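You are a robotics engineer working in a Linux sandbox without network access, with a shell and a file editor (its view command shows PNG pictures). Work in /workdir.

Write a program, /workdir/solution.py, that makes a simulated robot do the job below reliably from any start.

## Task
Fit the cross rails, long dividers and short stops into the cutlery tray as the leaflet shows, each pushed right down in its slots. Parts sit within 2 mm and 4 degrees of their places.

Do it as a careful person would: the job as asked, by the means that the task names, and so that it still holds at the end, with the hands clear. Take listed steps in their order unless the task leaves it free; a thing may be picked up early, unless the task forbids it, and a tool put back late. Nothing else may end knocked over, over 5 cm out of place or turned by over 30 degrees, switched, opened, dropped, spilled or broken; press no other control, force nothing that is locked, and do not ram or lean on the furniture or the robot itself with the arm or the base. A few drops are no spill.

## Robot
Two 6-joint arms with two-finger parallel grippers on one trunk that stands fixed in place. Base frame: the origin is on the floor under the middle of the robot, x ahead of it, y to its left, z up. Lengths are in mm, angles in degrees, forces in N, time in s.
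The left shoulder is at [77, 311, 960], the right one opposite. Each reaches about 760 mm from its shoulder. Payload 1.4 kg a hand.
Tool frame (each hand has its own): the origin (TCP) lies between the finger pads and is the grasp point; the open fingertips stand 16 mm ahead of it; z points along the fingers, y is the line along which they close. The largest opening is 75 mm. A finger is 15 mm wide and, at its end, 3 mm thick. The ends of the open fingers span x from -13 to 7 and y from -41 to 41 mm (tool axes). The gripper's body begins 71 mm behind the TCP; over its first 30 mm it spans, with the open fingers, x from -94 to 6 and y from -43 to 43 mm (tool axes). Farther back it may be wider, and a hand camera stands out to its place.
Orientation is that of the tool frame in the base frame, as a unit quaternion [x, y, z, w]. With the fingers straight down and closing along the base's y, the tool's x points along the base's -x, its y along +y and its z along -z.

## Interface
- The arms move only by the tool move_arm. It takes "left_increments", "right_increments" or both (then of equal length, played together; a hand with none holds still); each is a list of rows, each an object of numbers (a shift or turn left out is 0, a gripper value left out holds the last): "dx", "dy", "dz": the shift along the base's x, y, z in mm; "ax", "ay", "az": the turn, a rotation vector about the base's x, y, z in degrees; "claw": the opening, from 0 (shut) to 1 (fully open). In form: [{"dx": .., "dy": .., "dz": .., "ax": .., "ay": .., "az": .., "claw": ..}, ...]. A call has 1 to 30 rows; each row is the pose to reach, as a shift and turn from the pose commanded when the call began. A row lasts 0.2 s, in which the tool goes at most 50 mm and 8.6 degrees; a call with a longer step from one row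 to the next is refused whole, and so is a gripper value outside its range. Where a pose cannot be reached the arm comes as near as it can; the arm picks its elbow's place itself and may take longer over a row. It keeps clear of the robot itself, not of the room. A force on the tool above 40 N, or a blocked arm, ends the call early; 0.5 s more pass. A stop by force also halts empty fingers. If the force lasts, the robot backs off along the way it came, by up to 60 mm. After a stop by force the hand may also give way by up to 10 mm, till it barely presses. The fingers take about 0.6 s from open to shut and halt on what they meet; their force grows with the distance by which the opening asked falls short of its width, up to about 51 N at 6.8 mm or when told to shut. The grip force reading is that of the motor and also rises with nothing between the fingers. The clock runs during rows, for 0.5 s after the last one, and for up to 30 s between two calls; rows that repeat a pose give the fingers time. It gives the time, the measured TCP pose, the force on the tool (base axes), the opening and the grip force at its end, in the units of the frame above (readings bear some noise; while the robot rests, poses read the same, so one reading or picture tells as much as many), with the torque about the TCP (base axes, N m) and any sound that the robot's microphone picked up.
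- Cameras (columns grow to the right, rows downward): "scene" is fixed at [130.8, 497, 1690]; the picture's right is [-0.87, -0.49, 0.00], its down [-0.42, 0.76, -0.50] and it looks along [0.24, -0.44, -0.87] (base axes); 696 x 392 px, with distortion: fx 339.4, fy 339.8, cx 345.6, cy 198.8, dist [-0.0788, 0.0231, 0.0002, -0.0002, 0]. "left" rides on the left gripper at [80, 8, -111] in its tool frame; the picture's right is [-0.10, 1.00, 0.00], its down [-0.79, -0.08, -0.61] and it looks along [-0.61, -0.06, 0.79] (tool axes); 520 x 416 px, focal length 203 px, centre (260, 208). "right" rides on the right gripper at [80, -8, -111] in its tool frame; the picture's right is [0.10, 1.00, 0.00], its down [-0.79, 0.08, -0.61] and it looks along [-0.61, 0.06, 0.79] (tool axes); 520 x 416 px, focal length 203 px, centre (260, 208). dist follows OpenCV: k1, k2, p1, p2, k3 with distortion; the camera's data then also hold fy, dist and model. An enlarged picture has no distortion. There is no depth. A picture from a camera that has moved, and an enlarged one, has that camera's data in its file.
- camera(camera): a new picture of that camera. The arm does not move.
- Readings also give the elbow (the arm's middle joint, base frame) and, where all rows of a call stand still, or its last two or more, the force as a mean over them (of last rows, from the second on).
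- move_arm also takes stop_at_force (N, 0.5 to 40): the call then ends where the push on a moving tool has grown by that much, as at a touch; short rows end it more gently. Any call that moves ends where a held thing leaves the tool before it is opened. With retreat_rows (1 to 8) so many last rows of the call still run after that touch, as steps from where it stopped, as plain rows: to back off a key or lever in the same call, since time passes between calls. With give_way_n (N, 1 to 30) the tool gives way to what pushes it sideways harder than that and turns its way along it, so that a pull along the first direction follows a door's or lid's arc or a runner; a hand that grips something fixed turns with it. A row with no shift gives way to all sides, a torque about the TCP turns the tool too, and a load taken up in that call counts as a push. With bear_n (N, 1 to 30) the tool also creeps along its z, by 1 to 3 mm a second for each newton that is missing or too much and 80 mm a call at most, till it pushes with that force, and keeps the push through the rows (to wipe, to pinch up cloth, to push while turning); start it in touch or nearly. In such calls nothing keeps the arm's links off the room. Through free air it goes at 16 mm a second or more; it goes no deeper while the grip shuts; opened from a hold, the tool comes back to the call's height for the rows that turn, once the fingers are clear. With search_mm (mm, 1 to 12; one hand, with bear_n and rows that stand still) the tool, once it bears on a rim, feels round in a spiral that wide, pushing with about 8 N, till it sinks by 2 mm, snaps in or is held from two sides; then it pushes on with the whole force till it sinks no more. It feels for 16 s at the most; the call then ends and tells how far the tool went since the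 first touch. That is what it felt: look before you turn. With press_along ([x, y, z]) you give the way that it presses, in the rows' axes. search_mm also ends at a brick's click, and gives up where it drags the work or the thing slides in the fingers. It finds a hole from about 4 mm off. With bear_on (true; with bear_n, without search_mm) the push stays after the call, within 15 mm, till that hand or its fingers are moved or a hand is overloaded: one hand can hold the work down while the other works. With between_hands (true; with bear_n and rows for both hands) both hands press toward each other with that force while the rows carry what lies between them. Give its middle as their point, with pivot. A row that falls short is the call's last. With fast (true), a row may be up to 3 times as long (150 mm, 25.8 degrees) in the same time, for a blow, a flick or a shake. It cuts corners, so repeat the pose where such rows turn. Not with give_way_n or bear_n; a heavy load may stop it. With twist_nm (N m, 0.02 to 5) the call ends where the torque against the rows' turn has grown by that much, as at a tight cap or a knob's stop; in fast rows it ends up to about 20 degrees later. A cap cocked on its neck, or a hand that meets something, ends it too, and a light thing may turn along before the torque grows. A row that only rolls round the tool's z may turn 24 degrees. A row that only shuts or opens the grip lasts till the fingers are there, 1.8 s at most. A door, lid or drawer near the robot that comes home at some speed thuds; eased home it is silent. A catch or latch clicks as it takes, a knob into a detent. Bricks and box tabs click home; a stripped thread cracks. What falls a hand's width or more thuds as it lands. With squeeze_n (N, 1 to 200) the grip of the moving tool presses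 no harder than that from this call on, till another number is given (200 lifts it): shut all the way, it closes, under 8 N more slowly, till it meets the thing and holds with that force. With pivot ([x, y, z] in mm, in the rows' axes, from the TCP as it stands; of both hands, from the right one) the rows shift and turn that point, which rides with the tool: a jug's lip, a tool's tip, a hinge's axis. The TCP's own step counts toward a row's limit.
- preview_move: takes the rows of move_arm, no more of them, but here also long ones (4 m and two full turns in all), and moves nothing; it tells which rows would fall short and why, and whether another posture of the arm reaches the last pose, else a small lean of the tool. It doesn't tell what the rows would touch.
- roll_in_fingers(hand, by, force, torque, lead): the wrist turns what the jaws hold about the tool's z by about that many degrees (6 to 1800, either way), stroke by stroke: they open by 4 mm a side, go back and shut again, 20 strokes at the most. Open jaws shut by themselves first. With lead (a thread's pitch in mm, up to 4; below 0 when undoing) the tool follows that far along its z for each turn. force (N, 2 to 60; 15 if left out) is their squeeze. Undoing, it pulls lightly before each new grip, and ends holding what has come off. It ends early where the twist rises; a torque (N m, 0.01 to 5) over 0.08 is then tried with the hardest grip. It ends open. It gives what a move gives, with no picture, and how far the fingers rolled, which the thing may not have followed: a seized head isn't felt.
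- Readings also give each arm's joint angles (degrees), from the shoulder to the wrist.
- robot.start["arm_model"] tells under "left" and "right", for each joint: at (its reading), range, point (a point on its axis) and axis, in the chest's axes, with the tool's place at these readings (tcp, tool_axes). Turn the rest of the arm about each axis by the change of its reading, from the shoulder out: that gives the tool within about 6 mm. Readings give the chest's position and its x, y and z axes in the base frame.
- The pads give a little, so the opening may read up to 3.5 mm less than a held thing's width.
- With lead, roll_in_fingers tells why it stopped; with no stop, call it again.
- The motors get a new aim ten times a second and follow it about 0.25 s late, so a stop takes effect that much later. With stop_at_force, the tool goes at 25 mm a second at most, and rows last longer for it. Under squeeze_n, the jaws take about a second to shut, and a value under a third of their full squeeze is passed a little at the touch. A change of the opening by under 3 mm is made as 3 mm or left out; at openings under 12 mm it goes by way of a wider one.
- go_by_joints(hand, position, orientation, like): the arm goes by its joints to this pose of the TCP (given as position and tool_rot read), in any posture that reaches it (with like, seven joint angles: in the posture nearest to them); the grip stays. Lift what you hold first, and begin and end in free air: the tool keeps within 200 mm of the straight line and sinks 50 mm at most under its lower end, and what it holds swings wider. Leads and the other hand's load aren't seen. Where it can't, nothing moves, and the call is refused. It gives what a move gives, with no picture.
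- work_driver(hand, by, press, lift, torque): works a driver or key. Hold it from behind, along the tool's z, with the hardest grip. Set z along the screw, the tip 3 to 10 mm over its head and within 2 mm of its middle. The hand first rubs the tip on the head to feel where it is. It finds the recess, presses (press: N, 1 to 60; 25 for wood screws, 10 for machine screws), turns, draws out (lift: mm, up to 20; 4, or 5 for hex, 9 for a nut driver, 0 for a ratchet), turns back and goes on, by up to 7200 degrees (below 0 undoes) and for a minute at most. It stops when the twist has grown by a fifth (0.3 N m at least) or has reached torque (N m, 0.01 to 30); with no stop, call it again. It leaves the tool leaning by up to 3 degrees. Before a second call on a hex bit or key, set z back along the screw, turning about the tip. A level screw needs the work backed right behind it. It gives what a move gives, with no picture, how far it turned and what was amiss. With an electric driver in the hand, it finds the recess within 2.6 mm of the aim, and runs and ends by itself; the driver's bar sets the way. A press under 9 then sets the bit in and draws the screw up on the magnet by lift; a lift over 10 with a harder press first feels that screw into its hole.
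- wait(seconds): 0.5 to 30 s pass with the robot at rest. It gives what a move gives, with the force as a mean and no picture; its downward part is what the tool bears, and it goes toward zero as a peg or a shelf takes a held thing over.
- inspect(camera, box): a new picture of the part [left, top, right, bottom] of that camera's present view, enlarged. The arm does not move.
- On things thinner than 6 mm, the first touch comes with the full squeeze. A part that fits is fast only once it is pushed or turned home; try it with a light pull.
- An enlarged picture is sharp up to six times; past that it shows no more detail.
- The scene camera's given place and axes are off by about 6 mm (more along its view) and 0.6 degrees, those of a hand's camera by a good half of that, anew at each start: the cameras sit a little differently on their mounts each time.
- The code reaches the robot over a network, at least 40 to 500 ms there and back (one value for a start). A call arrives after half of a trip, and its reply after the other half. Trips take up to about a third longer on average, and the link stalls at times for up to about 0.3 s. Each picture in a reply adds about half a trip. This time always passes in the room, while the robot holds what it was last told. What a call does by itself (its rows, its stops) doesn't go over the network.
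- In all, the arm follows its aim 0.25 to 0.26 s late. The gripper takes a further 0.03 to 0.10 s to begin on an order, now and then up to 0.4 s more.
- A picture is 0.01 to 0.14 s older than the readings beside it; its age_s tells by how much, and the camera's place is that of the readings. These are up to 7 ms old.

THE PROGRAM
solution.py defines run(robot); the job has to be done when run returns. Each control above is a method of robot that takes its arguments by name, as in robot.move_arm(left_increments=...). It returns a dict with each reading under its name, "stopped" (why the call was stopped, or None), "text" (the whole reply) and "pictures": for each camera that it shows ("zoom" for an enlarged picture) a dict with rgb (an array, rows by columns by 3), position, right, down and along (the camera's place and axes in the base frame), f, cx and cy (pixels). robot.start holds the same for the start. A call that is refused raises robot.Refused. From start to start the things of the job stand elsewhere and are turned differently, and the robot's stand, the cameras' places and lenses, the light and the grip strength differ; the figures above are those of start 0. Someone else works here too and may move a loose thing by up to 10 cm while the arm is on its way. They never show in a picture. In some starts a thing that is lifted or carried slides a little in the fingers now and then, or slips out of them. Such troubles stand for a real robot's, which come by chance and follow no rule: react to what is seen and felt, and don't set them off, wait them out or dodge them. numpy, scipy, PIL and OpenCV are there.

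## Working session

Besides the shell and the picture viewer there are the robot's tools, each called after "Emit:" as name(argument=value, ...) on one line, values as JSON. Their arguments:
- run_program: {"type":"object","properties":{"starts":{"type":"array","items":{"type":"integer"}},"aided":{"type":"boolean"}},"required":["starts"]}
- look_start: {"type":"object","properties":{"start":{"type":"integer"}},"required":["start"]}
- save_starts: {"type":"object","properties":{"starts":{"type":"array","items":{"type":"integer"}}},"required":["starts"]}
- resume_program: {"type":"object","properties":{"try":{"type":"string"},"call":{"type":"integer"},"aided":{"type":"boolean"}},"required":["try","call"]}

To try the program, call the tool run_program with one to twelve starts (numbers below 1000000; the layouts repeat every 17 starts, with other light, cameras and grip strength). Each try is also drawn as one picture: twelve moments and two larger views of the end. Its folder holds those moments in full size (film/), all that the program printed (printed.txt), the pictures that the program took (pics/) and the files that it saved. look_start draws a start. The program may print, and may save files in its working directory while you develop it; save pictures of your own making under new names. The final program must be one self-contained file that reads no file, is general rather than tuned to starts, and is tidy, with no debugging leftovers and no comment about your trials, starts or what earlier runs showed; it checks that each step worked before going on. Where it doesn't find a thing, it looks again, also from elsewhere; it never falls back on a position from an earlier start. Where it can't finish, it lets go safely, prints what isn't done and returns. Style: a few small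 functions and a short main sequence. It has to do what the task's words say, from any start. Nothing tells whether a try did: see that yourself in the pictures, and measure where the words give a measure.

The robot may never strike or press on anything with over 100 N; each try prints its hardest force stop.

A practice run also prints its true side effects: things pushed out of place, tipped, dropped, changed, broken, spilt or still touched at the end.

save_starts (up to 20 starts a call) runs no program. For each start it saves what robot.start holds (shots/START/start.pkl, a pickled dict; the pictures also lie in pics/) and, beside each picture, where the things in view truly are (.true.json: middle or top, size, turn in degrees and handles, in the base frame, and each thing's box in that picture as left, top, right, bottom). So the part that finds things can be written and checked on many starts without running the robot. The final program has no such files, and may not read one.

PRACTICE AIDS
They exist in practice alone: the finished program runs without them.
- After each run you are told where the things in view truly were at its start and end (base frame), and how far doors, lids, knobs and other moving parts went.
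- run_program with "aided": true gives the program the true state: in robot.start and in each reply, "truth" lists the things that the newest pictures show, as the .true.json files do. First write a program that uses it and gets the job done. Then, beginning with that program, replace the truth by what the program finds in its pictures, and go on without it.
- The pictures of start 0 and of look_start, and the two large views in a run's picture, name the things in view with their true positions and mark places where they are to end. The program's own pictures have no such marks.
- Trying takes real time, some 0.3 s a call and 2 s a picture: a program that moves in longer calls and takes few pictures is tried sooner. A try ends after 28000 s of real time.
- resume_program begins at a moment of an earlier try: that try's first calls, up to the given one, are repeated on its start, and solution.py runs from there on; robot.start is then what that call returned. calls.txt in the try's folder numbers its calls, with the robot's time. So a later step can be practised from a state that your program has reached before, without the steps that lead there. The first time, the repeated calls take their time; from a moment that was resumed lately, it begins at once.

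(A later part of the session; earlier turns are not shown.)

```bash
cd /workdir; sed -n 1060,1330p solution.py
```

```text
    """The ways to hold a part near its top: by its faces, or a stop by its ears where the arm has to reach far."""
    along, depth = FACE_GRIPS[shape]
    for lean, flip in product(range(0, 50, 5), WAYS_ROUND):
        centring = depth * (np.tan(np.radians(lean)) - np.tan(np.radians(42 - lean))) / 2
        faces = hand_pose((along + centring, 0, shape.size[2] - depth), 0, lean) @ pose((0, 0, -16))
        yield Grip(flip @ faces, shape.size[1], np.array([0, 0, depth + 14]), 0, lean / 8)
        if shape is STOP:
            ears = hand_pose((0, 0, shape.size[2] - EAR_GRIP), 90, lean) @ pose((-3.5, 0, -15.5))
            yield Grip(flip @ ears, shape.size[0], np.array([0, 0, EAR_GRIP + 14]), EAR_GRIP, 6 + lean / 8)


def odd_grips(shape):
    """The ways to hold a part that has fallen over: across any of its sides that the hand spans, from all round."""
    sides = [((0, 0, 0), shape.size[1]), ((90, 0, 0), shape.size[2])] + [((0, 0, 90), 44)] * (shape is STOP)
    for (across, width), spot, turn, flip, scant in product(sides, ODD_SPOTS[shape], range(0, 360, 15), WAYS_ROUND, (0, 2.5)):
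        tips = pose(spot + (0, 0, shape.size[2] / 2), across) @ pose(turn=(0, turn, 0)) @ flip
        if abs(spot @ tips[:3, 1]) < 0.1 and (shape is STOP or abs(tips[0, 2]) < 0.75):
            deeper = shape.size[1] / 2 - 1 - 5 * abs(tips[1, 0]) - scant
            yield Grip(tips @ pose(np.subtract((0, 0, deeper), TIP)), width, -35 * tips[:3, 2], 0, (spot[0] / 50) ** 2 + 4 * scant)


def trunk_room(tool):
    """How much nearer the robot lets the hand come to the beam that carries the arms, or to a shoulder."""
    x, y, z = apply(tool, hand_points(FULL_OPENING)).T
    beam = np.hypot((x - 135).clip(0), (z - 825).clip(0))
    shoulder = np.linalg.norm([x - 60, np.abs(y) - 300, (z - 960).clip(0)], axis=0)
    return min(beam.min() - 35, shoulder.min() - 70)


def strain(arm, tools, bend):
    """How awkward these poses are for the arm, which is at its best with the elbow bent, the wrist off its stops and the trunk clear."""
    cost, joints = 0, arm.zero
    for tool in tools:
        joints, miss = arm.solve(tool, joints)
        if miss > 0.5:
            return np.inf
        room = np.minimum(joints - arm.limits[:, 0], arm.limits[:, 1] - joints)
        near_trunk = max(0, 10 - trunk_room(arm.chain(joints)[0]))
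        cost = max(cost, max(0, bend - joints[2]) ** 2 / 50 + ((12 - room[3:]).clip(0) ** 2).sum() / 10 + near_trunk ** 2 / 4)
    return cost


def crowding(tool, opening, things):
    points = apply(tool, hand_points(opening))
    room = np.minimum(clearances(points, things), points[:, 2] - TABLE_Z + 3)
    return max(0, 5 - room.min()) ** 2 / 2 + 2 * (room < 0).sum()


def faces_outward(arm, tool):
    return tool[:2, 0] @ unit(tool[:2, 3] - arm.pivots[0, :2]) < 0.3


def seat_plans(cell, shape, seat):
    """The ways to hold a part while it goes into this seat, best first."""
    plans, staying = [], cell.fitted + [part for part in cell.loose if not part.strayed]
    for arm, grip in product(cell.arms, grips(shape)):
        tool = raised(cell.tray.pose @ seat @ grip.pose, 2 * grip.short)
        if faces_outward(arm, tool):
            cost = grip.cost + strain(arm, [tool, raised(tool, 60)], 70) + crowding(tool, grip.width + 14, staying)
            plans.append(Plan(cost, arm, seat, grip))
    return sorted(plans, key=by_cost)


def takes(plan):
    return [flip @ plan.grip.pose for flip in (WAYS_ROUND[:1] if plan.part.shape is DIVIDER else WAYS_ROUND)]


def distrust(cell, tool):
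    return sum(12 for missed in cell.missed if np.linalg.norm(gap(missed, tool)) < 30)


def with_take(cell, plan, take, limit):
    """The plan, with the cost of taking its part from where it is in this way; infinite where it passes the limit."""
    tool = plan.part.pose @ take
    cost = plan.cost + distrust(cell, tool)
    if cost < limit and faces_outward(plan.arm, tool):
        cost += strain(plan.arm, [tool, raised(tool, 45)], 50)
        if cost < limit:
            openings = [min(FULL_OPENING, plan.grip.width + room) for room in (22, 14, 8)]
            penalty, opening = min((crowding(tool, opening, cell.besides(plan.part)) + 1.8 * i, opening) for i, opening in enumerate(openings))
            return plan._replace(cost=cost + penalty, take=take, opening=opening)
    return plan._replace(cost=np.inf)


def best_plan(cell, part, seat, plans):
    """The best of these ways by which the part can also be taken from where it is."""
    best = Plan(HOPELESS, seat=seat, part=part)
    for plan in plans:
        plan = plan._replace(part=part)
        for take in takes(plan):
            best = min(best, with_take(cell, plan, take, best.cost), key=by_cost)
    return best


def match_parts(cell, shape):
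    """Plans for the empty seats of this kind, as far as there are parts, with the least cost in all."""
    parts = [part for part in cell.loose if part.shape is shape]
    ways = [(seat, seat_plans(cell, shape, seat)) for seat in cell.empty(shape)]
    plans = [[best_plan(cell, part, *way) for part in parts] for way in ways]
    return [plans[i][j] for i, j in zip(*linear_sum_assignment([[plan.cost for plan in row] for row in plans]))]


def hands_apart(giver, taker):
    """The room between two hands on one part, less a margin that grows toward their wrists."""
    giving, taking = (hand_points(plan.grip.width + 14) for plan in (giver, taker))
    distances = cKDTree(apply(giver.take, giving)).query(apply(taker.take, taking))[0]
    return (distances - 0.25 * np.linalg.norm(taking - TIP, axis=1)).min()


def meetings(cell, giver, taker):
    """Poses of the part over the tray at which each hand comes down on it from its own side."""
    first, second = giver.take[:3, 2], taker.take[:3, 2]
    down, across = unit(first + second), unit(first - second) * taker.arm.sign
    between = frame_of((giver.take + taker.take)[:3, 3] / 2, [np.cross(across, down), across, down])
    for heading, lean in product((0, -30, 30, -60, 60), (0, 30)):
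        place = hand_pose(((cell.middle[0] + 380) / 2, cell.middle[1] / 2, SAFE_Z + 60), heading, lean) @ inv(between)
        yield raised(place, max(0, SAFE_Z + 10 - apply(place, giver.part.shape.points)[:, 2].min()))


def handover_plan(cell, direct):
    """The direct plan, or a better one in which the other hand picks the part up as it lies and passes it on."""
    best, part = direct, direct.part
    givers = [with_take(cell, Plan(HANDOVER + grip.cost, arm, None, grip, part), grip.pose, direct.cost)
              for arm, grip in product(cell.arms, odd_grips(part.shape)) if (part.pose @ grip.pose)[2, 2] < -0.6]
    takers = [plan._replace(part=part) for seat in cell.empty(part.shape) for plan in seat_plans(cell, part.shape, seat)]
    takers = [plan._replace(take=take, opening=min(FULL_OPENING, plan.grip.width + 22)) for plan in takers for take in takes(plan)]
    pairs = [(giver, taker) for giver, taker in product(givers, takers)
             if giver.cost < direct.cost and giver.arm is not taker.arm and -0.6 < giver.take[:3, 2] @ taker.take[:3, 2] < 0.5]
    for giver, taker in sorted(pairs, key=lambda pair: pair[0].cost + pair[1].cost):
        if giver.cost + taker.cost > best.cost - 3:
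            break
        cost = giver.cost + taker.cost + max(0, 6 - hands_apart(giver, taker)) ** 2
        for place in meetings(cell, giver, taker) if cost < best.cost else ():
            total = cost + strain(giver.arm, [place @ giver.take], 50)
            if total < best.cost:
                total += strain(taker.arm, [place @ raised(taker.take, height) for height in (0, 70)], 50)
                best = min(best, taker._replace(cost=total, giver=giver._replace(seat=inv(cell.tray.pose) @ place)), key=by_cost)
    return best


def shoves(cell, part):
    """The ways to push a part lengthwise, but not past the tray's ends, costed also by how well it can be taken afterwards."""
    place, others, (length, _, height) = part.pose, cell.besides(part), part.shape.size
    for sign, distance in product((1, -1), (45, 80, 115)):
        shift = pose(sign * distance * place[:3, 0] * (1, 1, 0))
        part.pose = shift @ place
        swept = np.linspace(apply(place, part.shape.points), part.points, 5).reshape(-1, 3)
        ahead = apply(inv(cell.ahead), part.points)[:, 0]
        free = clearances(swept, others).min() > -2.5 and abs(ahead.min() + ahead.max()) < 250 and ahead.max() < 225
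        after = next_plan(cell, part.shape).cost + distance / 20 if free else np.inf
        part.pose = place
        spots = apply(place, corners(-sign * (length / 2 + 10), 0, np.array((0.2, 0.5, 0.8)) * height)) - (0, 0, 1.5)
        for arm, spot, heading, lean in product(cell.arms, spots, range(-90, 91, 30), (0, 20, 40)):
            tool = hand_pose(np.maximum(spot, (0, -np.inf, TABLE_Z + 1.5)), heading, lean) @ pose(np.negative(TIP))
            cost = after + distrust(cell, tool) + crowding(tool, 0, cell.things) + crowding(shift @ tool, 0, others)
            if cost < HOPELESS and faces_outward(arm, tool):
                yield Shove(cost + strain(arm, [raised(tool, 60), tool, shift @ tool], 50), arm, tool, shift, part)


def next_plan(cell, shape):
    """A part that strayed goes first, as it may lie in the way of the others."""
    plan = max(match_parts(cell, shape), key=lambda plan: plan.part.strayed, default=None)
    if not plan:
        raise Trouble(f'no {shape.name} is to be seen')
    return handover_plan(cell, plan) if plan.part.strayed or plan.cost > AWKWARD else plan


def too_far(cell, shape):
    """Whether the arms would reach these seats much better with the tray pulled toward the robot."""
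    shift, costs = pose(-PULL * cell.ahead[:3, 0]), []
    for motion in (shift, inv(shift)):
        costs.append(max([plan.cost for plan in match_parts(cell, shape)], default=0))
        cell.move_tray(motion)
    return costs[0] > costs[1] + 10


RIM, EAR_LEDGE, PLAIN_LANE = 50, 12, 15
PRESS_ALONG = {RAIL: 35, DIVIDER: 70, STOP: 0}


def grasp(cell, plan):
    """Line the hand up with the part by sight, and shut it."""
    arm, part, away, views = plan.arm, plan.part, plan.grip.away, []
    cell.missed.append(part.pose @ plan.take)
    if part.shape is STOP:
        cell.stand_by(arm, part)
        views = cell.observe(arm, part)
    cell.travel(arm, part.pose @ pose(70 * unit(away)) @ plan.take, FULL_OPENING)
    views.append(cell.look(arm))
    cell.place_eye(arm, views[-1], 2)
    if cell.see_again(part, views) < 0.5:
        raise Trouble(f'a {part.shape.name} is not where it was')
    arm.move(part.pose @ pose(away) @ plan.take, speed=100, opening=plan.opening, pause=2)
    if cell.see_part(part, [cell.look(arm)], part.pose, (0.5, 2, 0.7, 0.3, 0.3, 1), (0, 3, 0, 0, 0, 0), (1, 1.5, 1, 1, 1, 1)) < 0.4:
        raise Trouble(f'a {part.shape.name} is not under the hand')
    arm.move(part.pose @ plan.take, speed=60)
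    if all(arm.settle(part.pose @ plan.take) > limit for limit in (3, 5)):
        raise Trouble(f'the hand does not get to a {part.shape.name}')
    arm.grip(0)
    if abs(arm.opening - plan.grip.width) > 3.5:
        raise Trouble(f'the fingers missed a {part.shape.name}')
    cell.missed.pop()
    arm.held, arm.hold = part, inv(arm.tool) @ part.pose @ plan.take @ inv(plan.grip.pose)


def pick(cell, plan):
    """Take the part and lift it clear."""
    cell.make_room(plan.arm, raised(plan.part.pose @ plan.take, 60), raised(cell.tray.pose @ plan.seat @ plan.grip.pose, 70))
    grasp(cell, plan)
    plan.arm.move(raised(plan.arm.tool, 20), speed=50)


def hand_over(cell, plan):
    """One hand picks the part up as it lies and holds it out for the other to take by its top."""
    giver, part = plan.giver, plan.part
    cell.park(plan.arm)
    pick(cell, giver)
    cell.travel(giver.arm, cell.tray.pose @ giver.seat @ inv(giver.arm.hold))
    cell.stand_by(plan.arm, part)
    watch(cell, giver, 4)
    grasp(cell, plan)
    let_go(giver.arm, giver.grip.width + 20, -giver.arm.tool[:3, 2])
    cell.park(giver.arm)


def shove(cell, push):
    """With the shut fingertips, push a part that no hand gets round to where one does."""
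    cost, arm, tool, shift, part = push
    cell.missed.append(tool)
    cell.make_room(arm, arm.tool, tool)
    cell.travel(arm, raised(tool, 70), FULL_OPENING)
    cell.place_eye(arm, cell.look(arm), 2)
    arm.grip(0)
    arm.move(raised(tool, 20), tool, speed=60)
    arm.settle(tool)
    arm.move(shift @ tool, speed=40)
    arm.settle(shift @ tool, 4, 2)
    let_go(arm, 0)
    part.pose = shift @ part.pose


def offset(cell, plan):
    """Where the part is from its seat: lengthwise, and across and up at its two ends."""
    seen = inv(cell.tray.pose @ plan.seat) @ plan.part.pose
    ends = apply(seen, np.outer((-1, 1), (plan.part.shape.size[0] / 2, 0, 0)))
    return seen[0, 3], ends[:, 1], ends[:, 2]


def both_views(cell, plan, doubt):
    far, own = cell.observe(cell.other(plan.arm), plan.part), cell.look(plan.arm)
    if not cell.place_eye(plan.arm, own, doubt) and not far:
        raise Trouble('neither camera sees the tray')
    return [own] + far


def watch(cell, plan, doubt=1):
    """Look at the held part and the tray with both hands' cameras. The part can slide and swivel between the pads."""
    arm, part = plan.arm, plan.part
    slip = twist(arm.hold @ plan.grip.pose) * (1, 0, 1, 0, 1, 0)
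    arm.hold = pose(slip[:3], slip[3:]) @ inv(plan.grip.pose)
    views = both_views(cell, plan, doubt)
    part.pose = arm.tool @ arm.hold
    spread = (0.5 * doubt, 0.5, 0.5 * doubt, 0.25, 0.25 * doubt, 0.25)
    swivel = np.degrees(1 / np.linalg.norm(apply(arm.hold, part.shape.points)[:, ::2], axis=1).max())
    in_lane = part.shape is STOP and offset(cell, plan)[2].max() < RIM - 5
    for reach, stride in [(0, 2)] if in_lane else [(4 + 4 * doubt, 2), (36, 3)]:
        lattice = np.outer((reach, stride), (1, 0, 1, 0, swivel, 0)) + [[0], [1e-6]]
        share = cell.see_part(part, views, arm.tool, spread, *lattice, 0.15)
        if share > 0.5 + doubt / 16:
            break
    if 0.4 < share < 0.5 + doubt / 16 and part.shape is not STOP:
```

```bash
cd /workdir; sed -n 1330,1590p solution.py
```

```text
    if 0.4 < share < 0.5 + doubt / 16 and part.shape is not STOP:
        cell.see_lengthwise(part, views)
    arm.hold = inv(arm.tool) @ part.pose
    along, across, heights = offset(cell, plan)
    return along, across, heights


def work(cell, plan, place, push, shake=(0, 0, 0), rows=28):
    """Aim the part at a place near its seat and push it, shaking it lengthwise, across and round the upright.

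    place, push (force and moment about the middle of the part's foot) and shake are in the seat's frame."""
    arm = plan.arm
    place = cell.tray.pose @ plan.seat @ place
    tool = place @ inv(arm.hold)
    aims = []
    for phase in np.linspace(0, 2 * np.pi, rows if any(shake) else 1):
        along, across, turn = np.sin(phase * np.array((2, 1, 3))) * shake
        force, moment = np.add(push, (along, across, 0, 0, 0, turn)).reshape(2, 3) @ place[:3, :3].T
        aims.append(arm.aim_for(tool, np.r_[force, moment + np.cross(place[:3, 3] - tool[:3, 3], force)]))
    arm.play(arm.line(arm.aim, aims[0], 40) + aims[1:] + aims[-1:])


def set_down(cell, plan, ledge):
    """Line the part up just over this place in the seat's frame, where it meets a ledge, and lower it there."""
    arm = plan.arm
    for _ in range(3):
        tool = cell.tray.pose @ plan.seat @ raised(pose(ledge), 5) @ inv(arm.hold)
        arm.move(tool, speed=60)
        arm.settle(tool)
        along, across, heights = watch(cell, plan, 2)
        if abs(along - ledge[0]) < 1 and np.abs(across - ledge[1]).max() < 1 + ledge[1] / 5 and np.ptp(heights) < 2.5:
            break
    arm.play(arm.line(arm.aim, raised(arm.aim, max(-8, ledge[2] - 0.5 - heights.mean())), 30))


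def enter_grooves(cell, plan):
    """Get a long part's near end into its groove, push it home lengthwise, then find the far groove."""
    length, near = plan.part.shape.size[0], np.sign(plan.grip.pose[0, 0])
    ledge = (-1.5 * near, 0, RIM)
    set_down(cell, plan, ledge)
    work(cell, plan, pose(ledge), (0, 0, -3, 0, 0.3 * length * near, 0))
    for turn in range(6):
        along, across, heights = watch(cell, plan)
        if heights.max() < RIM - 3:
            return True
        if abs(along) > 4 or np.abs(across).max() > 5:
            return False
        force, dipped = 1.0 + 0.3 * turn, heights.min() < RIM - 2.5 and np.ptp(heights) > 0.7
        low = (-1, 1)[heights.argmin()] if dipped else -np.sign(along)
        dip = pose((0, 0, RIM - 3), (0, low * np.degrees(6 / length), 0))
        work(cell, plan, dip, ((0.7 + 0.8 * dipped) * low, 0, -3 - dipped, 0, 0, 0), (0, force, force * length * dipped))
    return False


def pass_ledge(cell, plan, ledge, shake):
    set_down(cell, plan, ledge)
    work(cell, plan, pose(ledge), (0, 0, -2.5, 0, 0, 0))
    for turn in range(5):
        along, across, heights = watch(cell, plan)
        if heights.mean() < ledge[2] - 2.5:
            return True
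        if abs(along) > 4 or heights.mean() > ledge[2] + 5:
            return False
        work(cell, plan, pose(ledge), (0, 0, -3, 0, 0, 0), np.array(shake) * (1 + turn / 4))
    return False


def enter_lane(cell, plan):
    """Get a stop's body between the lane's walls where they are plain, and then its ears into their notches."""
    return (pass_ledge(cell, plan, (0, PLAIN_LANE, RIM), (1.2, 0, 0))
            and sink(cell, plan, (0, PLAIN_LANE, EAR_LEDGE + 8))
            and pass_ledge(cell, plan, (0, 0, EAR_LEDGE), (0, 1.5, 120)))


def sink(cell, plan, goal=(0, 0, 0)):
    """Lower the part between its guides to this place in the seat's frame, shaking it where it catches."""
    left, stuck = offset(cell, plan)[2].mean() - goal[2], 0
    for _ in range(12):
        if left < 2.5 + goal[2] / 4 or stuck == 5:
            break
        if stuck:
            force = 1.0 + 0.4 * stuck
            work(cell, plan, raised(pose(goal), left), (0, 0, -4, 0, 0, 0), (force, force, 100 * force))
        else:
            work(cell, plan, raised(pose(goal), max(0, left - 26)), (0, 0, -1 if goal[2] else -3, 0, 0, 0))
        before, left = left, watch(cell, plan)[2].mean() - goal[2]
        stuck = stuck + 1 if before - left < (4 if stuck else np.clip(before - 7, 0.5, 19)) else 0
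    return left < 2.5 + goal[2] / 4


def insert(cell, plan):
    """Bring the held part as far down into its seat as the grip allows."""
    arm, is_stop = plan.arm, plan.part.shape is STOP
    cell.travel(arm, cell.tray.pose @ plan.seat @ pose((0, PLAIN_LANE * is_stop, RIM + 22)) @ inv(arm.hold))
    cell.stand_by(cell.other(arm), plan.part)
    for _ in range(3):
        watch(cell, plan, 4)
        if plan.part.shape.size[2] - apply(inv(arm.hold), TIP)[2] < 8 and not plan.grip.short:
            raise Trouble(f'a {plan.part.shape.name} has slid down in the fingers')
        if (enter_lane if is_stop else enter_grooves)(cell, plan):
            if not plan.grip.short and sink(cell, plan):
                work(cell, plan, np.eye(4), (0, 0, -8, 0, 0, 0))
            return
        arm.move(arm.tool, raised(arm.tool, RIM + 15 - offset(cell, plan)[2].min()), speed=60)
    raise Trouble(f'a {plan.part.shape.name} does not go into its slots')


def let_go(arm, opening, away=(0, 0, 1)):
    arm.held = None
    arm.play(arm.line(arm.aim, arm.aim_for(arm.tool), 60))
    arm.grip(min(opening, FULL_OPENING))
    arm.move(pose(np.multiply(away, 55)) @ arm.tool, speed=100, pause=2)


def put_back(cell, plan, origin):
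    """Set the held part down where it was taken from, or on the tray if that was the other hand."""
    arm = plan.arm
    place = cell.tray.pose @ raised(plan.seat, RIM) if plan.giver else origin @ plan.take @ inv(plan.grip.pose)
    cell.travel(arm, raised(place, 25) @ inv(arm.hold))
    cell.place_eye(arm, cell.look(arm), 2)
    for height in (14, 2):
        arm.move(raised(place, height) @ inv(arm.hold), speed=40)
        arm.settle(raised(place, height) @ inv(arm.hold))
    arm.play(arm.line(arm.aim, raised(arm.aim, -8), 30))


def height_left(cell, plan):
    """How far the cameras see the freed part above its seat; infinite if it is not in or over its slots."""
    part, tilt = plan.part, np.degrees(3 / plan.part.shape.size[0])
    views = both_views(cell, plan, 3)
    part.pose = cell.tray.pose @ plan.seat
    share = cell.see_part(part, views, part.pose, (0.3, 0.3, 1, 0.3, tilt / 3, 0.2), (0, 0, 42, 0, 9 * tilt, 0), (1, 1, 1.5, 1, tilt, 1))
    along, across, heights = offset(cell, plan)
    return heights.max() if share > 0.5 else np.inf


def press(cell, plan):
    """Push the part's higher end down with the shut fingertips."""
    arm, shape, heights = plan.arm, plan.part.shape, offset(cell, plan)[2]
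    tool = cell.tray.pose @ plan.seat @ plan.grip.pose
    top = apply(cell.tray.pose @ plan.seat, (PRESS_ALONG[shape] * (-1, 1)[heights.argmax()], 0, shape.size[2]))
    tool = pose(top - apply(tool, TIP)) @ tool
    over = raised(tool, max(0, heights.max()) + 8)
    arm.move(raised(over, 25), opening=0, pause=4)
    arm.move(over, speed=60)
    arm.settle(over)
    aims = arm.line(arm.aim, arm.aim_for(tool), 30)
    arm.play(aims + arm.line(aims[-1], arm.aim_for(tool, np.array((0, 0, -7, 0, 0, 0))), 40))
    arm.move(tool, raised(over, 37), speed=100)
    arm.grip(FULL_OPENING)


def press_home(cell, plan):
    """Press the freed part while it is not seen right down."""
    height = height_left(cell, plan)
    for turn in range(3):
        if height > 1.5 or plan.grip.short and not turn:
            press(cell, plan)
            height = height_left(cell, plan)
    if height > 2:
        raise Trouble(f'a {plan.part.shape.name} is not seen right down in its slots')


def slide_tray(cell, distance):
    """Take the tray by its near wall and slide it away from the robot."""
    walls = [(arm, hand_pose((-145, 30 * arm.sign, 38), -90 * arm.sign, 10) @ pose((0, 0, -16))) for arm in cell.arms]
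    arm, wall = min(walls, key=lambda pair: strain(pair[0], [cell.ahead @ pair[1]], 90))
    cell.park(cell.other(arm))
    cell.stand_by(arm, cell.tray)
    cell.observe(arm, cell.tray)
    for height, opening in ((70, FULL_OPENING), (30, 34)):
        cell.travel(arm, raised(cell.ahead @ wall, height), opening)
        cell.place_eye(arm, cell.look(arm), 3)
    arm.move(cell.ahead @ wall, speed=60)
    if arm.settle(cell.ahead @ wall) < 5:
        arm.grip(0)
        before, goal = arm.tool, cell.ahead @ pose((distance, 0, -1)) @ wall
        arm.move(goal, speed=50)
        arm.settle(goal, 3, 2)
        cell.move_tray(on_table(arm.tool @ inv(before) @ cell.tray.pose) @ inv(cell.tray.pose))
    let_go(arm, 34)
    cell.stand_by(arm, cell.tray)
    cell.observe(arm, cell.tray)


def fit(cell, plan):
    """One go at taking a part and seating it."""
    (hand_over if plan.giver else pick)(cell, plan)
    insert(cell, plan)
    let_go(plan.arm, plan.grip.width + 16)
    press_home(cell, plan)
    cell.loose.remove(plan.part)
    cell.tick_off(plan.part, plan.seat)


def free_hands(cell, plan, origin):
    """After a failed go, set the part down if it is still held, and open and lift the hands."""
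    for step in filter(None, (plan, plan.giver)):
        if step.arm.held:
            with suppress(Trouble):
                put_back(cell, step, origin)
        let_go(step.arm, max(step.arm.opening, step.opening), unit(plan.part.pose[:3, :3] @ step.grip.away + (0, 0, 9)))
        if step.giver:
            cell.park(step.arm)


def try_plan(cell, plan):
    """Fit the part, or first push it to a better place. Unless it is then seated, look where it has got to."""
    part, origin = plan.part, plan.part.pose
    pushes = shoves(cell, part) if plan.cost > (AWKWARD if part.strayed else HOPELESS - 1) else ()
    push = min(pushes, key=by_cost, default=None)
    if push and push.cost < plan.cost - 10:
        shove(cell, push)
    elif plan.arm:
        try:
            return fit(cell, plan)
        except Exception as trouble:
            print(f'Trying again: {trouble}.')
            free_hands(cell, plan, origin)
    recover(cell, part)


def fill_seats(cell, shape):
    for _ in range(len(SEATS[shape]) + 8):
        search(cell, [shape])
        try_plan(cell, next_plan(cell, shape))
        if not cell.empty(shape):
            return
    raise Trouble(f'too many tries at a {shape.name}')


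def fill_tray(cell):
    survey(cell)
    fill_seats(cell, RAIL)
    fill_seats(cell, DIVIDER)
    pulled = too_far(cell, STOP)
    if pulled:
        slide_tray(cell, -PULL)
    try:
        fill_seats(cell, STOP)
    finally:
        if pulled:
            slide_tray(cell, PULL)


def run(robot):
    cell = Cell(robot)
    try:
        fill_tray(cell)
    except Exception as trouble:
        print(f'Stopped: {trouble}.')
    for arm in cell.arms:
        cell.park(arm)
    left = [f'{len(cell.empty(shape))} {shape.name}' for shape in SEATS if cell.empty(shape)]
    print('Not fitted: ' + ', '.join(left) if left else 'All nine parts are seated.')
```

```bash
cd /workdir/dev; grep -n "def slide_tray" -A26 src/f_skills.py; cat src/g_main.py; cat dbg.py | head -120; cat full.py; cat final.py
```

```text
263:def slide_tray(cell, distance):
264-    """Take the tray by its near wall and slide it away from the robot."""
265-    walls = [(arm, hand_pose((-145, 30 * arm.sign, 38), -90 * arm.sign, 10) @ pose((0, 0, -16))) for arm in cell.arms]
266-    arm, wall = min(walls, key=lambda pair: strain(pair[0], [cell.ahead @ pair[1]], 90))
267-    cell.park(cell.other(arm))
268-    cell.stand_by(arm, cell.tray)
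269-    cell.observe(arm, cell.tray)
270-    for height, opening in ((70, FULL_OPENING), (30, 34)):
271-        cell.travel(arm, raised(cell.ahead @ wall, height), opening)
272-        cell.place_eye(arm, cell.look(arm), 3)
273-    arm.move(cell.ahead @ wall, speed=60)
274-    if arm.settle(cell.ahead @ wall) < 5:
275-        arm.grip(0)
276-        before, goal = arm.tool, cell.ahead @ pose((distance, 0, -1)) @ wall
277-        debug('tray held', w=arm.opening, miss=gap(before, cell.ahead @ wall))
278-        arm.move(goal, speed=50)
279-        arm.settle(goal, 3, 2)
280-        cell.move_tray(on_table(arm.tool @ inv(before) @ cell.tray.pose) @ inv(cell.tray.pose))
281-    let_go(arm, 34)
282-    cell.stand_by(arm, cell.tray)
283-    cell.observe(arm, cell.tray)
284-    debug('tray slid', tray=twist(cell.tray.pose))
def fit(cell, plan):
    """One go at taking a part and seating it."""
    debug('=====', name=plan.part.shape.name, arm=plan.arm.side, cost=plan.cost, seat=plan.seat[:2, 3], width=plan.grip.width, lean=np.degrees(np.arccos(-plan.grip.pose[2, 2])), giver=plan.giver.grip.width if plan.giver else 0)
    (hand_over if plan.giver else pick)(cell, plan)
    insert(cell, plan)
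    let_go(plan.arm, plan.grip.width + 16)
    press_home(cell, plan)
    cell.loose.remove(plan.part)
    cell.tick_off(plan.part, plan.seat)


def free_hands(cell, plan, origin):
    """After a failed go, set the part down if it is still held, and open and lift the hands."""
    for step in filter(None, (plan, plan.giver)):
        if step.arm.held:
            with suppress(Trouble):
                put_back(cell, step, origin)
        let_go(step.arm, max(step.arm.opening, step.opening), unit(plan.part.pose[:3, :3] @ step.grip.away + (0, 0, 9)))
        if step.giver:
            cell.park(step.arm)


def try_plan(cell, plan):
    """Fit the part, or first push it to a better place. Unless it is then seated, look where it has got to."""
    part, origin = plan.part, plan.part.pose
    pushes = shoves(cell, part) if plan.cost > (AWKWARD if part.strayed else HOPELESS - 1) else ()
    push = min(pushes, key=by_cost, default=None)
    if push and push.cost < plan.cost - 10:
        shove(cell, push)
    elif plan.arm:
        try:
            return fit(cell, plan)
        except Exception as trouble:
            print(f'Trying again: {trouble}.')
            free_hands(cell, plan, origin)
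    recover(cell, part)


def fill_seats(cell, shape):
    for _ in range(len(SEATS[shape]) + 8):
        search(cell, [shape])
        try_plan(cell, next_plan(cell, shape))
        if not cell.empty(shape):
            return
    raise Trouble(f'too many tries at a {shape.name}')


def fill_tray(cell):
    survey(cell)
    fill_seats(cell, RAIL)
    fill_seats(cell, DIVIDER)
    pulled = too_far(cell, STOP)
    if pulled:
        slide_tray(cell, -PULL)
    try:
        fill_seats(cell, STOP)
    finally:
        if pulled:
            slide_tray(cell, PULL)


def run(robot):
    cell = Cell(robot)
    try:
        fill_tray(cell)
    except Exception as trouble:
        print(f'Stopped: {trouble}.')
    for arm in cell.arms:
        cell.park(arm)
    left = [f'{len(cell.empty(shape))} {shape.name}' for shape in SEATS if cell.empty(shape)]
    print('Not fitted: ' + ', '.join(left) if left else 'All nine parts are seated.')
import pickle
np.set_printoptions(precision=1, suppress=True, linewidth=220)
COUNT = [0]
LOGFILE = []
say = print


def log(*a):
    if not LOGFILE:
        LOGFILE.append(open('log.txt', 'w'))
    say(*a, file=LOGFILE[0], flush=True)


def print(*a):
    say(CALLS, *a)
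    log(CALLS, 'SAID', *a)


LOG = []
DUMP = {}


def overlay(view, movers, things, scale=1.5):
    im = cv2.resize(view.rgb.astype(np.uint8)[:, :, ::-1], None, fx=scale, fy=scale, interpolation=cv2.INTER_CUBIC)
    _, pts, nor, st, _ = visible_edges(view, movers, things)
    if len(pts) == 0:
        return im
    px = view.project(pts)
    g_, w = find_edges(view, px, nor, st, 2)
    for p, g, c in zip(px, g_, w):
        q = ((p + 0.5) * scale - 0.5) * 16
        cv2.circle(im, (int(q[0]), int(q[1])), 16, (0, 255, 0) if abs(g) < 1.2 and c > .1 else (255, 0, 255), -1, cv2.LINE_AA, 4)
    return im


def debug(tag, view=None, movers=None, things=None, **values):
    name = ''
    if view is not None:
        COUNT[0] += 1
        name = 'd%03d_%s.jpg' % (COUNT[0], tag)
        cv2.imwrite(name, overlay(view, movers, things))
        DUMP[COUNT[0]] = dict(call=view.call, eye=view.eye, free=np.packbits(view.free), movers=[things.index(m) for m in movers if m in things],
                              things=[(t.shape.name, t.pose) for t in things])
    log('[%d]' % CALLS[0], name or tag, *['%s=%s' % (k, np.round(v, 2) if not isinstance(v, str) else v) for k, v in values.items()])


CALLS = [0]


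class Logged:
    def __init__(self, robot):
        self._robot, self.start, self.Refused, self.last = robot, robot.start, robot.Refused, robot.start
        self.truth = robot.start.get('truth')

    def __getattr__(self, name):
        def call(**kw):
            CALLS[0] += 1
            if CALLS[0] > 1500:
                raise SystemExit('too many calls')
            reply = getattr(self._robot, name)(**kw)
            self.truth = reply.get('truth') or self.truth
            if reply.get('truth') and CALLS[0] < 60:
                SEEN.extend(t for t in truth_things(self.truth) if t.shape is not TRAY)
            if 'time' in reply:
                self.last = reply
                extra = [l for l in reply['text'].split('\n') if l and not l.startswith(('left_', 'right_', 'time', 'chest', 'truth')) and 'joints allow' not in l]
                if extra or reply['stopped']:
                    log('[%d] NOTE' % CALLS[0], reply['stopped'], extra)
            return reply
        return call


_play = Arm.play


def logged_play(self, aims, opening=None, **kw):
    before = (self.aim, self.reading)
    ok = _play(self, aims, opening, **kw)
    LOG.append((CALLS[0], self.side, before, np.array(aims), self.reading, self.joints, self.force, self.opening))
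    return ok


Arm.play = logged_play


def truth_things(th):
    S = {'cutlery tray': (TRAY, 90), 'cross rail': (RAIL, 0), 'long divider': (DIVIDER, 90), 'short stop': (STOP, 0)}
    th = th['things'] if isinstance(th, dict) else th
    return [Thing(S[t['name']][0], pose((t['centre'][0], t['centre'][1], t['foot_top_z'][0]), (0, 0, t['yaw'] + S[t['name']][1]))) for t in th if t['name'] in S]


_view = View.__init__


def view_init(self, picture, eye):
    _view(self, picture, eye)
    self.call = CALLS[0]


View.__init__ = view_init


ROBOT = []


def true_error(cell, plan):
    '''Estimated minus true middle of the part, in the seat's frame.'''
    th = ROBOT[0].truth if ROBOT else None
    if not th:
        return 0
    th = th['things'] if isinstance(th, dict) else th
    part = plan.part
    middle = apply(part.pose, (0, 0, part.shape.size[2] / 2))
    trays = [t for t in truth_things(th) if t.shape is TRAY]
    same = [t for t in th if t['name'] == part.shape.name]
    if not trays or not same:
        return 0
    true = min(same, key=lambda t: np.linalg.norm(t['centre'] - middle))
    tray = trays[0].pose
    if tray[:3, 0] @ cell.tray.pose[:3, 0] < 0:
run = guarded(run)
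"""Writes solution.py without the debug calls."""
import ast,re,os,build
lines=build.source().split('\n')
drop=set()
isdebug=lambda n: isinstance(n,ast.Expr) and isinstance(n.value,ast.Call) and getattr(n.value.func,'id','')=='debug'
for n in ast.walk(ast.parse('\n'.join(lines))):
    if isdebug(n) or isinstance(n,ast.For) and all(map(isdebug,n.body)):
        drop|=set(range(n.lineno-1,n.end_lineno))
s='\n'.join(l for i,l in enumerate(lines) if i not in drop)
compile(s,'solution.py','exec')
assert not re.search(r'debug|_error\(',s)
open(os.path.dirname(os.path.abspath(__file__))+'/../solution.py','w').write(s); print(len(s.split('\n')),'lines')
```

```bash
cd /workdir; ls runs/027_start213 runs/027_start213/film; cat runs/027_start213/printed.txt | head -40; cat /tmp/pl.py; wc -l runs/027_start213/calls.txt; head -5 runs/027_start213/calls.txt
```

```text
runs/027_start213:
calls.txt
film
film.png
pics
printed.txt
solution.py

runs/027_start213/film:
00_0s.png
01_38s.png
02_102s.png
03_166s.png
04_240s.png
05_350s.png
06_438s.png
07_616s.png
08_849s.png
09_1054s.png
10_1238s.png
11_1448s.png
Trying again: a cross rail has slid down in the fingers.
Trying again: a cross rail slipped out of the fingers.
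Trying again: the fingers missed a cross rail.
Trying again: the hand does not get to a cross rail.
Trying again: the fingers missed a cross rail.
Trying again: a cross rail is not seen right down in its slots.
All nine parts are seated.
import sys,glob,json,os
run=sys.argv[1]; a,b=float(sys.argv[2]),float(sys.argv[3])
calls=[l.split() for l in open(run+'/calls.txt')]
calls=[c for c in calls if c[-1] in('camera','inspect')]
P=sorted(glob.glob(run+'/pics/*.png'),key=lambda f:(int(os.path.basename(f).split('_')[0]),f))[-len(calls):]
out=[(c[0],c[1],f) for c,f in zip(calls,P) if a<=float(c[1])<=b]
if len(sys.argv)>4:
    import cv2,numpy as np
    kind=sys.argv[4]; step=int(sys.argv[5]); out=[o for o in out if kind=='all' or kind in o[2]][::step][:20]
    ims=[]
    for c,t,f in out:
        im=cv2.resize(cv2.imread(f),(300,240)); im=(255*(im/255.)**0.75).astype(np.uint8)
        cv2.putText(im,'%s %ss %s'%(c,t,os.path.basename(f)[4:-4]),(3,14),0,0.5,(0,255,255),1); ims.append(im)
    while len(ims)%5: ims.append(ims[0]*0)
    cv2.imwrite('/tmp/m.png',np.vstack([np.hstack(ims[i:i+5]) for i in range(0,len(ims),5)]))
else:
    for c,t,f in out: print(c,t,os.path.basename(f),json.load(open(f[:-4]+'.json'))['position'])
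810 runs/027_start213/calls.txt
1 2.4 s move_arm
2 5.0 s move_arm
3 5.2 s camera
4 12.6 s move_arm
5 12.7 s camera
```

View /workdir/runs/027_start213/film.png

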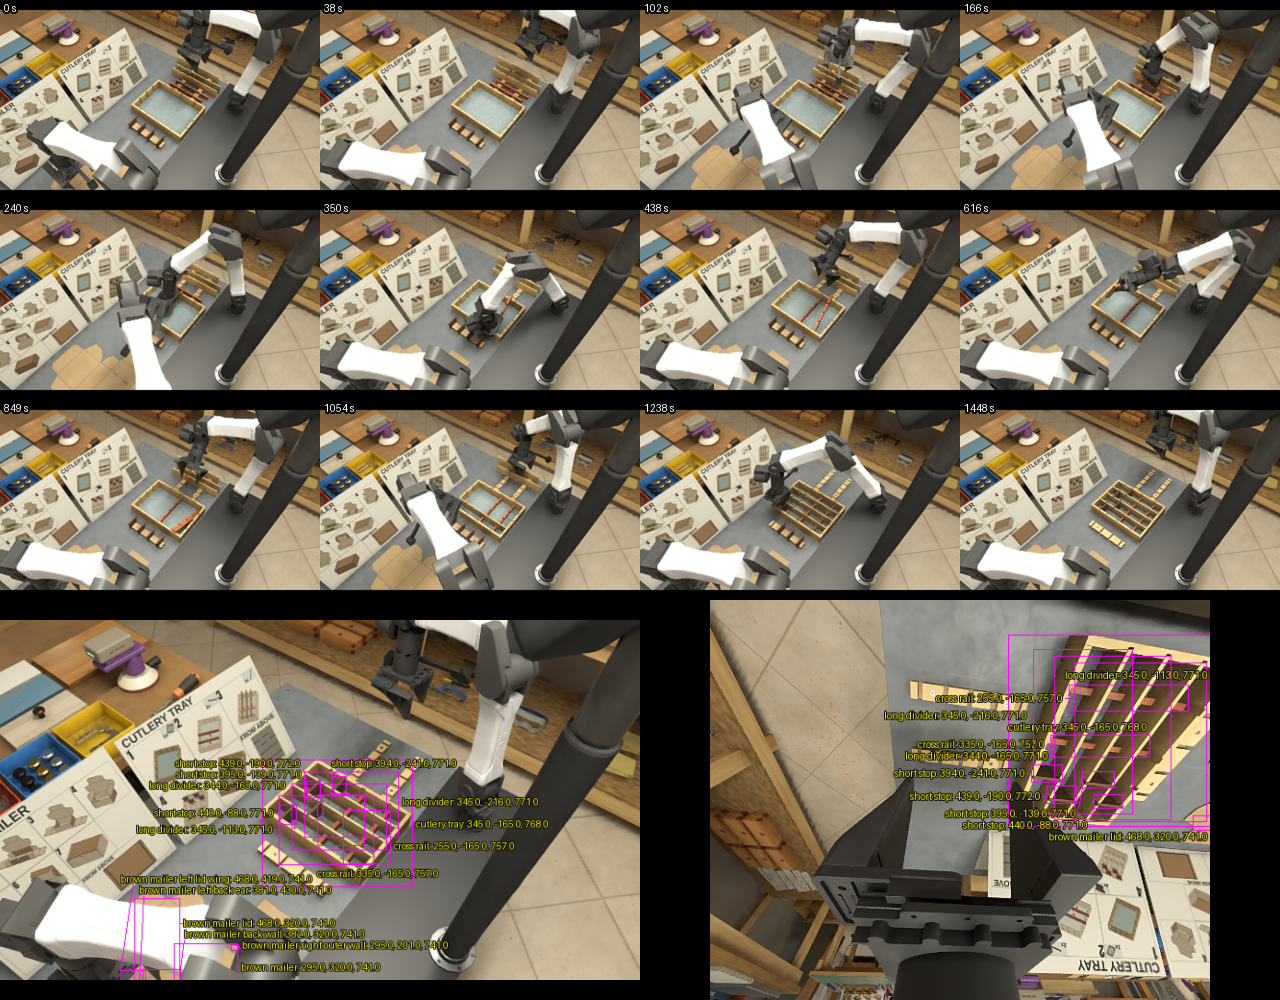

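```bash
cd /workdir; python3 /tmp/pl.py runs/027_start213 60 260 all 2
```

```text
(no output)
```

View /tmp/m.png

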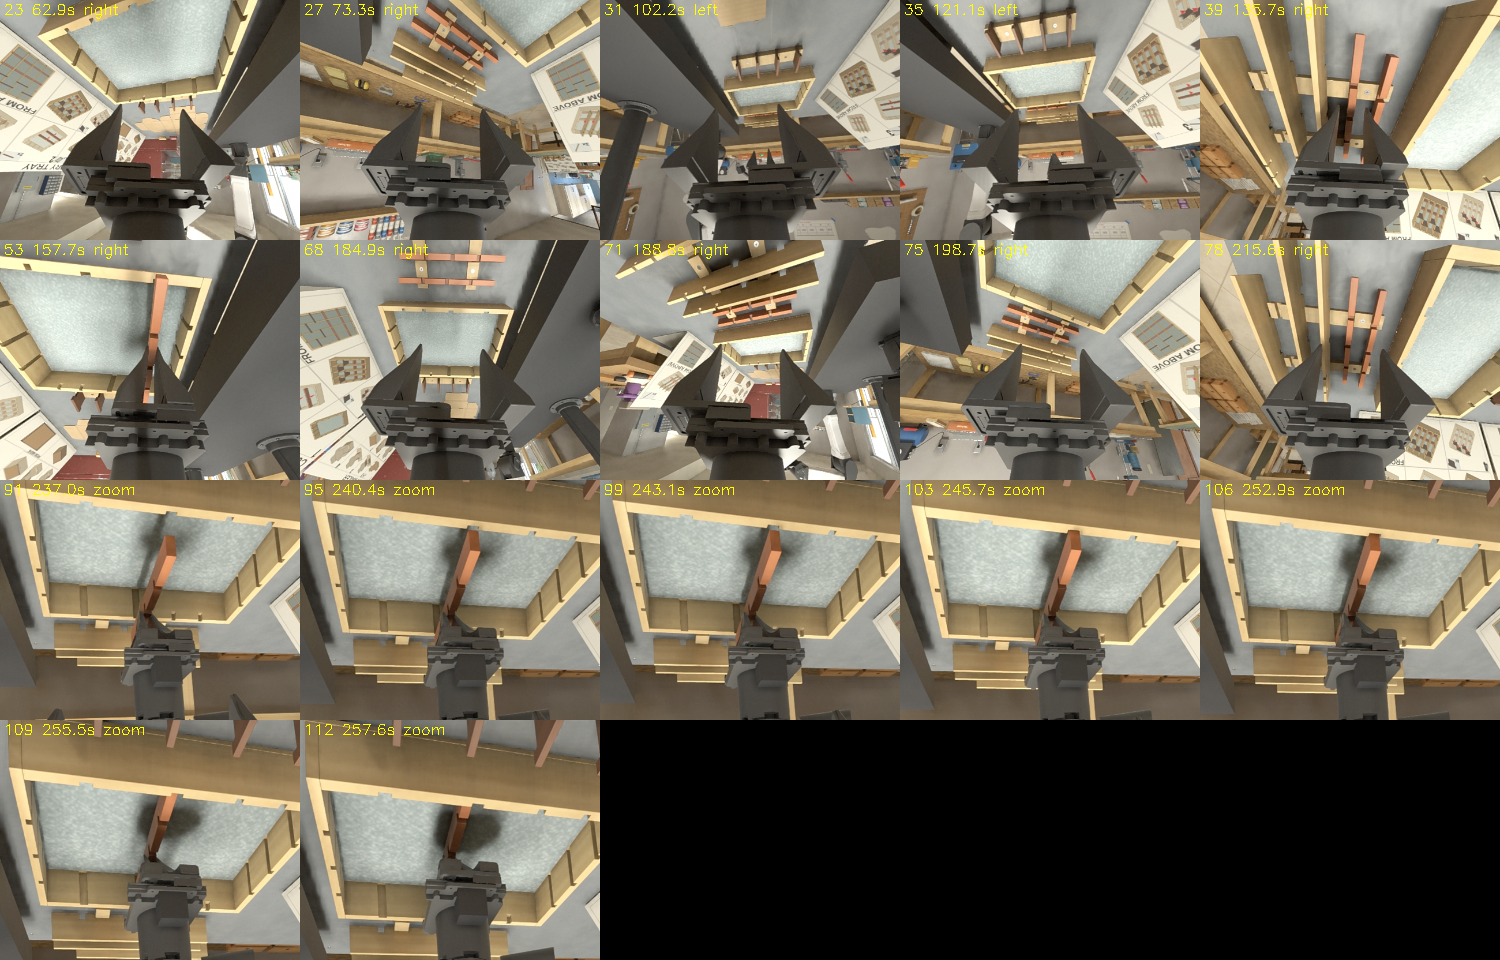

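```bash
cd /workdir/dev; cp -r src src_v1; grep -n "along, across, heights = offset" -A3 src/f_skills.py; grep -n "cost, arm, tool" src/f_skills.py; grep -n "tray held\|tray slid" ../runs/02[68]_start*/log.txt | head -20; sed -n 120,200p dbg.py; cat ed.py
```

```text
100:    along, across, heights = offset(cell, plan)
101-    debug('state', x=along, y=across, h=heights, F=arm.force, slip=twist(arm.hold @ plan.grip.pose), err=true_error(cell, plan))
102-    return along, across, heights
103-
--
231:    along, across, heights = offset(cell, plan)
232-    debug('state', x=along, y=across, h=heights, home=share, err=true_error(cell, plan))
233-    return heights.max() if share > 0.5 else np.inf
234-
53:    cost, arm, tool, shift, part = push
../runs/026_start201/log.txt:333:[224] tray held w=9.9 miss=[-0.9  0.4  0.7  0.   0.2 -0. ]
../runs/026_start201/log.txt:336:[232] tray slid tray=[499.3  24.7 740.    0.    0.   -2.4]
../runs/026_start201/log.txt:577:[459] tray held w=9.9 miss=[0.1 0.2 0.  0.1 0.  0. ]
../runs/026_start201/log.txt:580:[467] tray slid tray=[523.9  23.7 740.    0.    0.   -2.8]
../runs/026_start204/log.txt:390:[250] tray held w=9.8 miss=[-0.6 -0.1  0.8 -0.   0.1 -0. ]
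../runs/026_start204/log.txt:393:[258] tray slid tray=[493.8  36.7 740.    0.    0.    3.1]
../runs/026_start204/log.txt:612:[466] tray held w=9.8 miss=[-0.2 -0.1  0.7 -0.2 -0.   0.1]
../runs/026_start204/log.txt:615:[474] tray slid tray=[521.4  37.8 740.    0.    0.    2.8]
../runs/026_start208/log.txt:363:[252] tray held w=9.8 miss=[ 0.1 -0.   1.1 -0.1  0.1 -0.1]
../runs/026_start208/log.txt:366:[260] tray slid tray=[498.4  33.9 740.    0.    0.   -1.4]
../runs/026_start208/log.txt:592:[477] tray held w=9.8 miss=[ 0.3 -0.3 -0.8  0.1 -0.  -0. ]
../runs/026_start208/log.txt:595:[485] tray slid tray=[525.6  30.8 740.    0.    0.   -2.1]
../runs/026_start211/log.txt:336:[220] tray held w=9.8 miss=[ 0.1  0.1  0.3 -0.1 -0.   0.1]
../runs/026_start211/log.txt:339:[228] tray slid tray=[531.6  33.4 740.    0.    0.    2.6]
../runs/026_start211/log.txt:566:[438] tray held w=9.8 miss=[ 0.3  0.3  0.3 -0.1 -0.   0. ]
../runs/026_start211/log.txt:569:[446] tray slid tray=[558.7  33.5 740.    0.    0.    2. ]
../runs/028_start218/log.txt:460:[262] tray held w=10.0 miss=[ 0.1  0.7  1.3 -0.1 -0.1 -0.1]
../runs/028_start218/log.txt:463:[270] tray slid tray=[502.9  28.1 740.    0.    0.   -2.2]
../runs/028_start218/log.txt:692:[487] tray held w=9.8 miss=[ 0.2 -1.3  1.5  0.1 -0.3  0.1]
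../runs/028_start218/log.txt:695:[495] tray slid tray=[529.6  24.4 740.    0.    0.   -2.5]
    if tray[:3, 0] @ cell.tray.pose[:3, 0] < 0:
        tray = tray @ pose(turn=(0, 0, 180))
    return np.r_[apply(inv(cell.tray.pose @ plan.seat), middle) - apply(inv(tray @ plan.seat), true['centre']), true['tilt']]


def guarded(main):
    def run(robot):
        robot = Logged(robot)
        ROBOT.append(robot)
        try:
            main(robot)
        finally:
            pickle.dump(LOG, open('log.pkl', 'wb'))
            pickle.dump(DUMP, open('dump.pkl', 'wb'))
    return run


def find_error(cell, part):
    '''Estimated minus true pose of a loose part relative to the tray, in the part's frame.'''
    things = truth_things(ROBOT[0].truth) if ROBOT and ROBOT[0].truth else []
    trays = [t for t in things if t.shape is TRAY]
    SEEN.extend(t for t in things if t.shape is not TRAY)
    if trays:
        SEEN_TRAY[:] = trays
    same = [t for t in SEEN if t.shape is part.shape]
    if not SEEN_TRAY or not same:
        return 0
    mine = SEEN_TRAY[0].pose @ inv(cell.tray.pose) @ part.pose
    return twist(inv(min(same, key=lambda t: np.linalg.norm(t.pose[:3, 3] - mine[:3, 3])).pose) @ mine)


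SEEN, SEEN_TRAY = [], []


def stray_error(cell, part):
    th = ROBOT[0].truth if ROBOT else None
    if not th:
        return 0
    th = th['things'] if isinstance(th, dict) else th
    trays = [t for t in truth_things(th) if t.shape is TRAY]
    same = [t for t in th if t['name'] == part.shape.name]
    if not trays or not same:
        return 0
    mine = trays[0].pose @ inv(cell.tray.pose) @ part.pose
    middle = apply(mine, (0, 0, part.shape.size[2] / 2))
    true = min(same, key=lambda t: np.linalg.norm(t['centre'] - middle))
    return np.r_[middle - true['centre'], np.degrees(np.arccos(mine[2, 2])), true['tilt']]


_lengthwise = Cell.see_lengthwise
_debug = debug


def quiet_lengthwise(self, part, views):
    global debug
    before, debug = part.pose, lambda *a, **k: None
    try:
        share = _lengthwise(self, part, views)
    finally:
        debug = _debug
    debug('lengthwise', share=share, moved=twist(inv(before) @ part.pose))
    return share


Cell.see_lengthwise = quiet_lengthwise
def edit(path, *pairs):
    s=open(path).read()
    for a,b in pairs:
        assert s.count(a)==1,(path,a,s.count(a))
        s=s.replace(a,b)
    open(path,'w').write(s)
```

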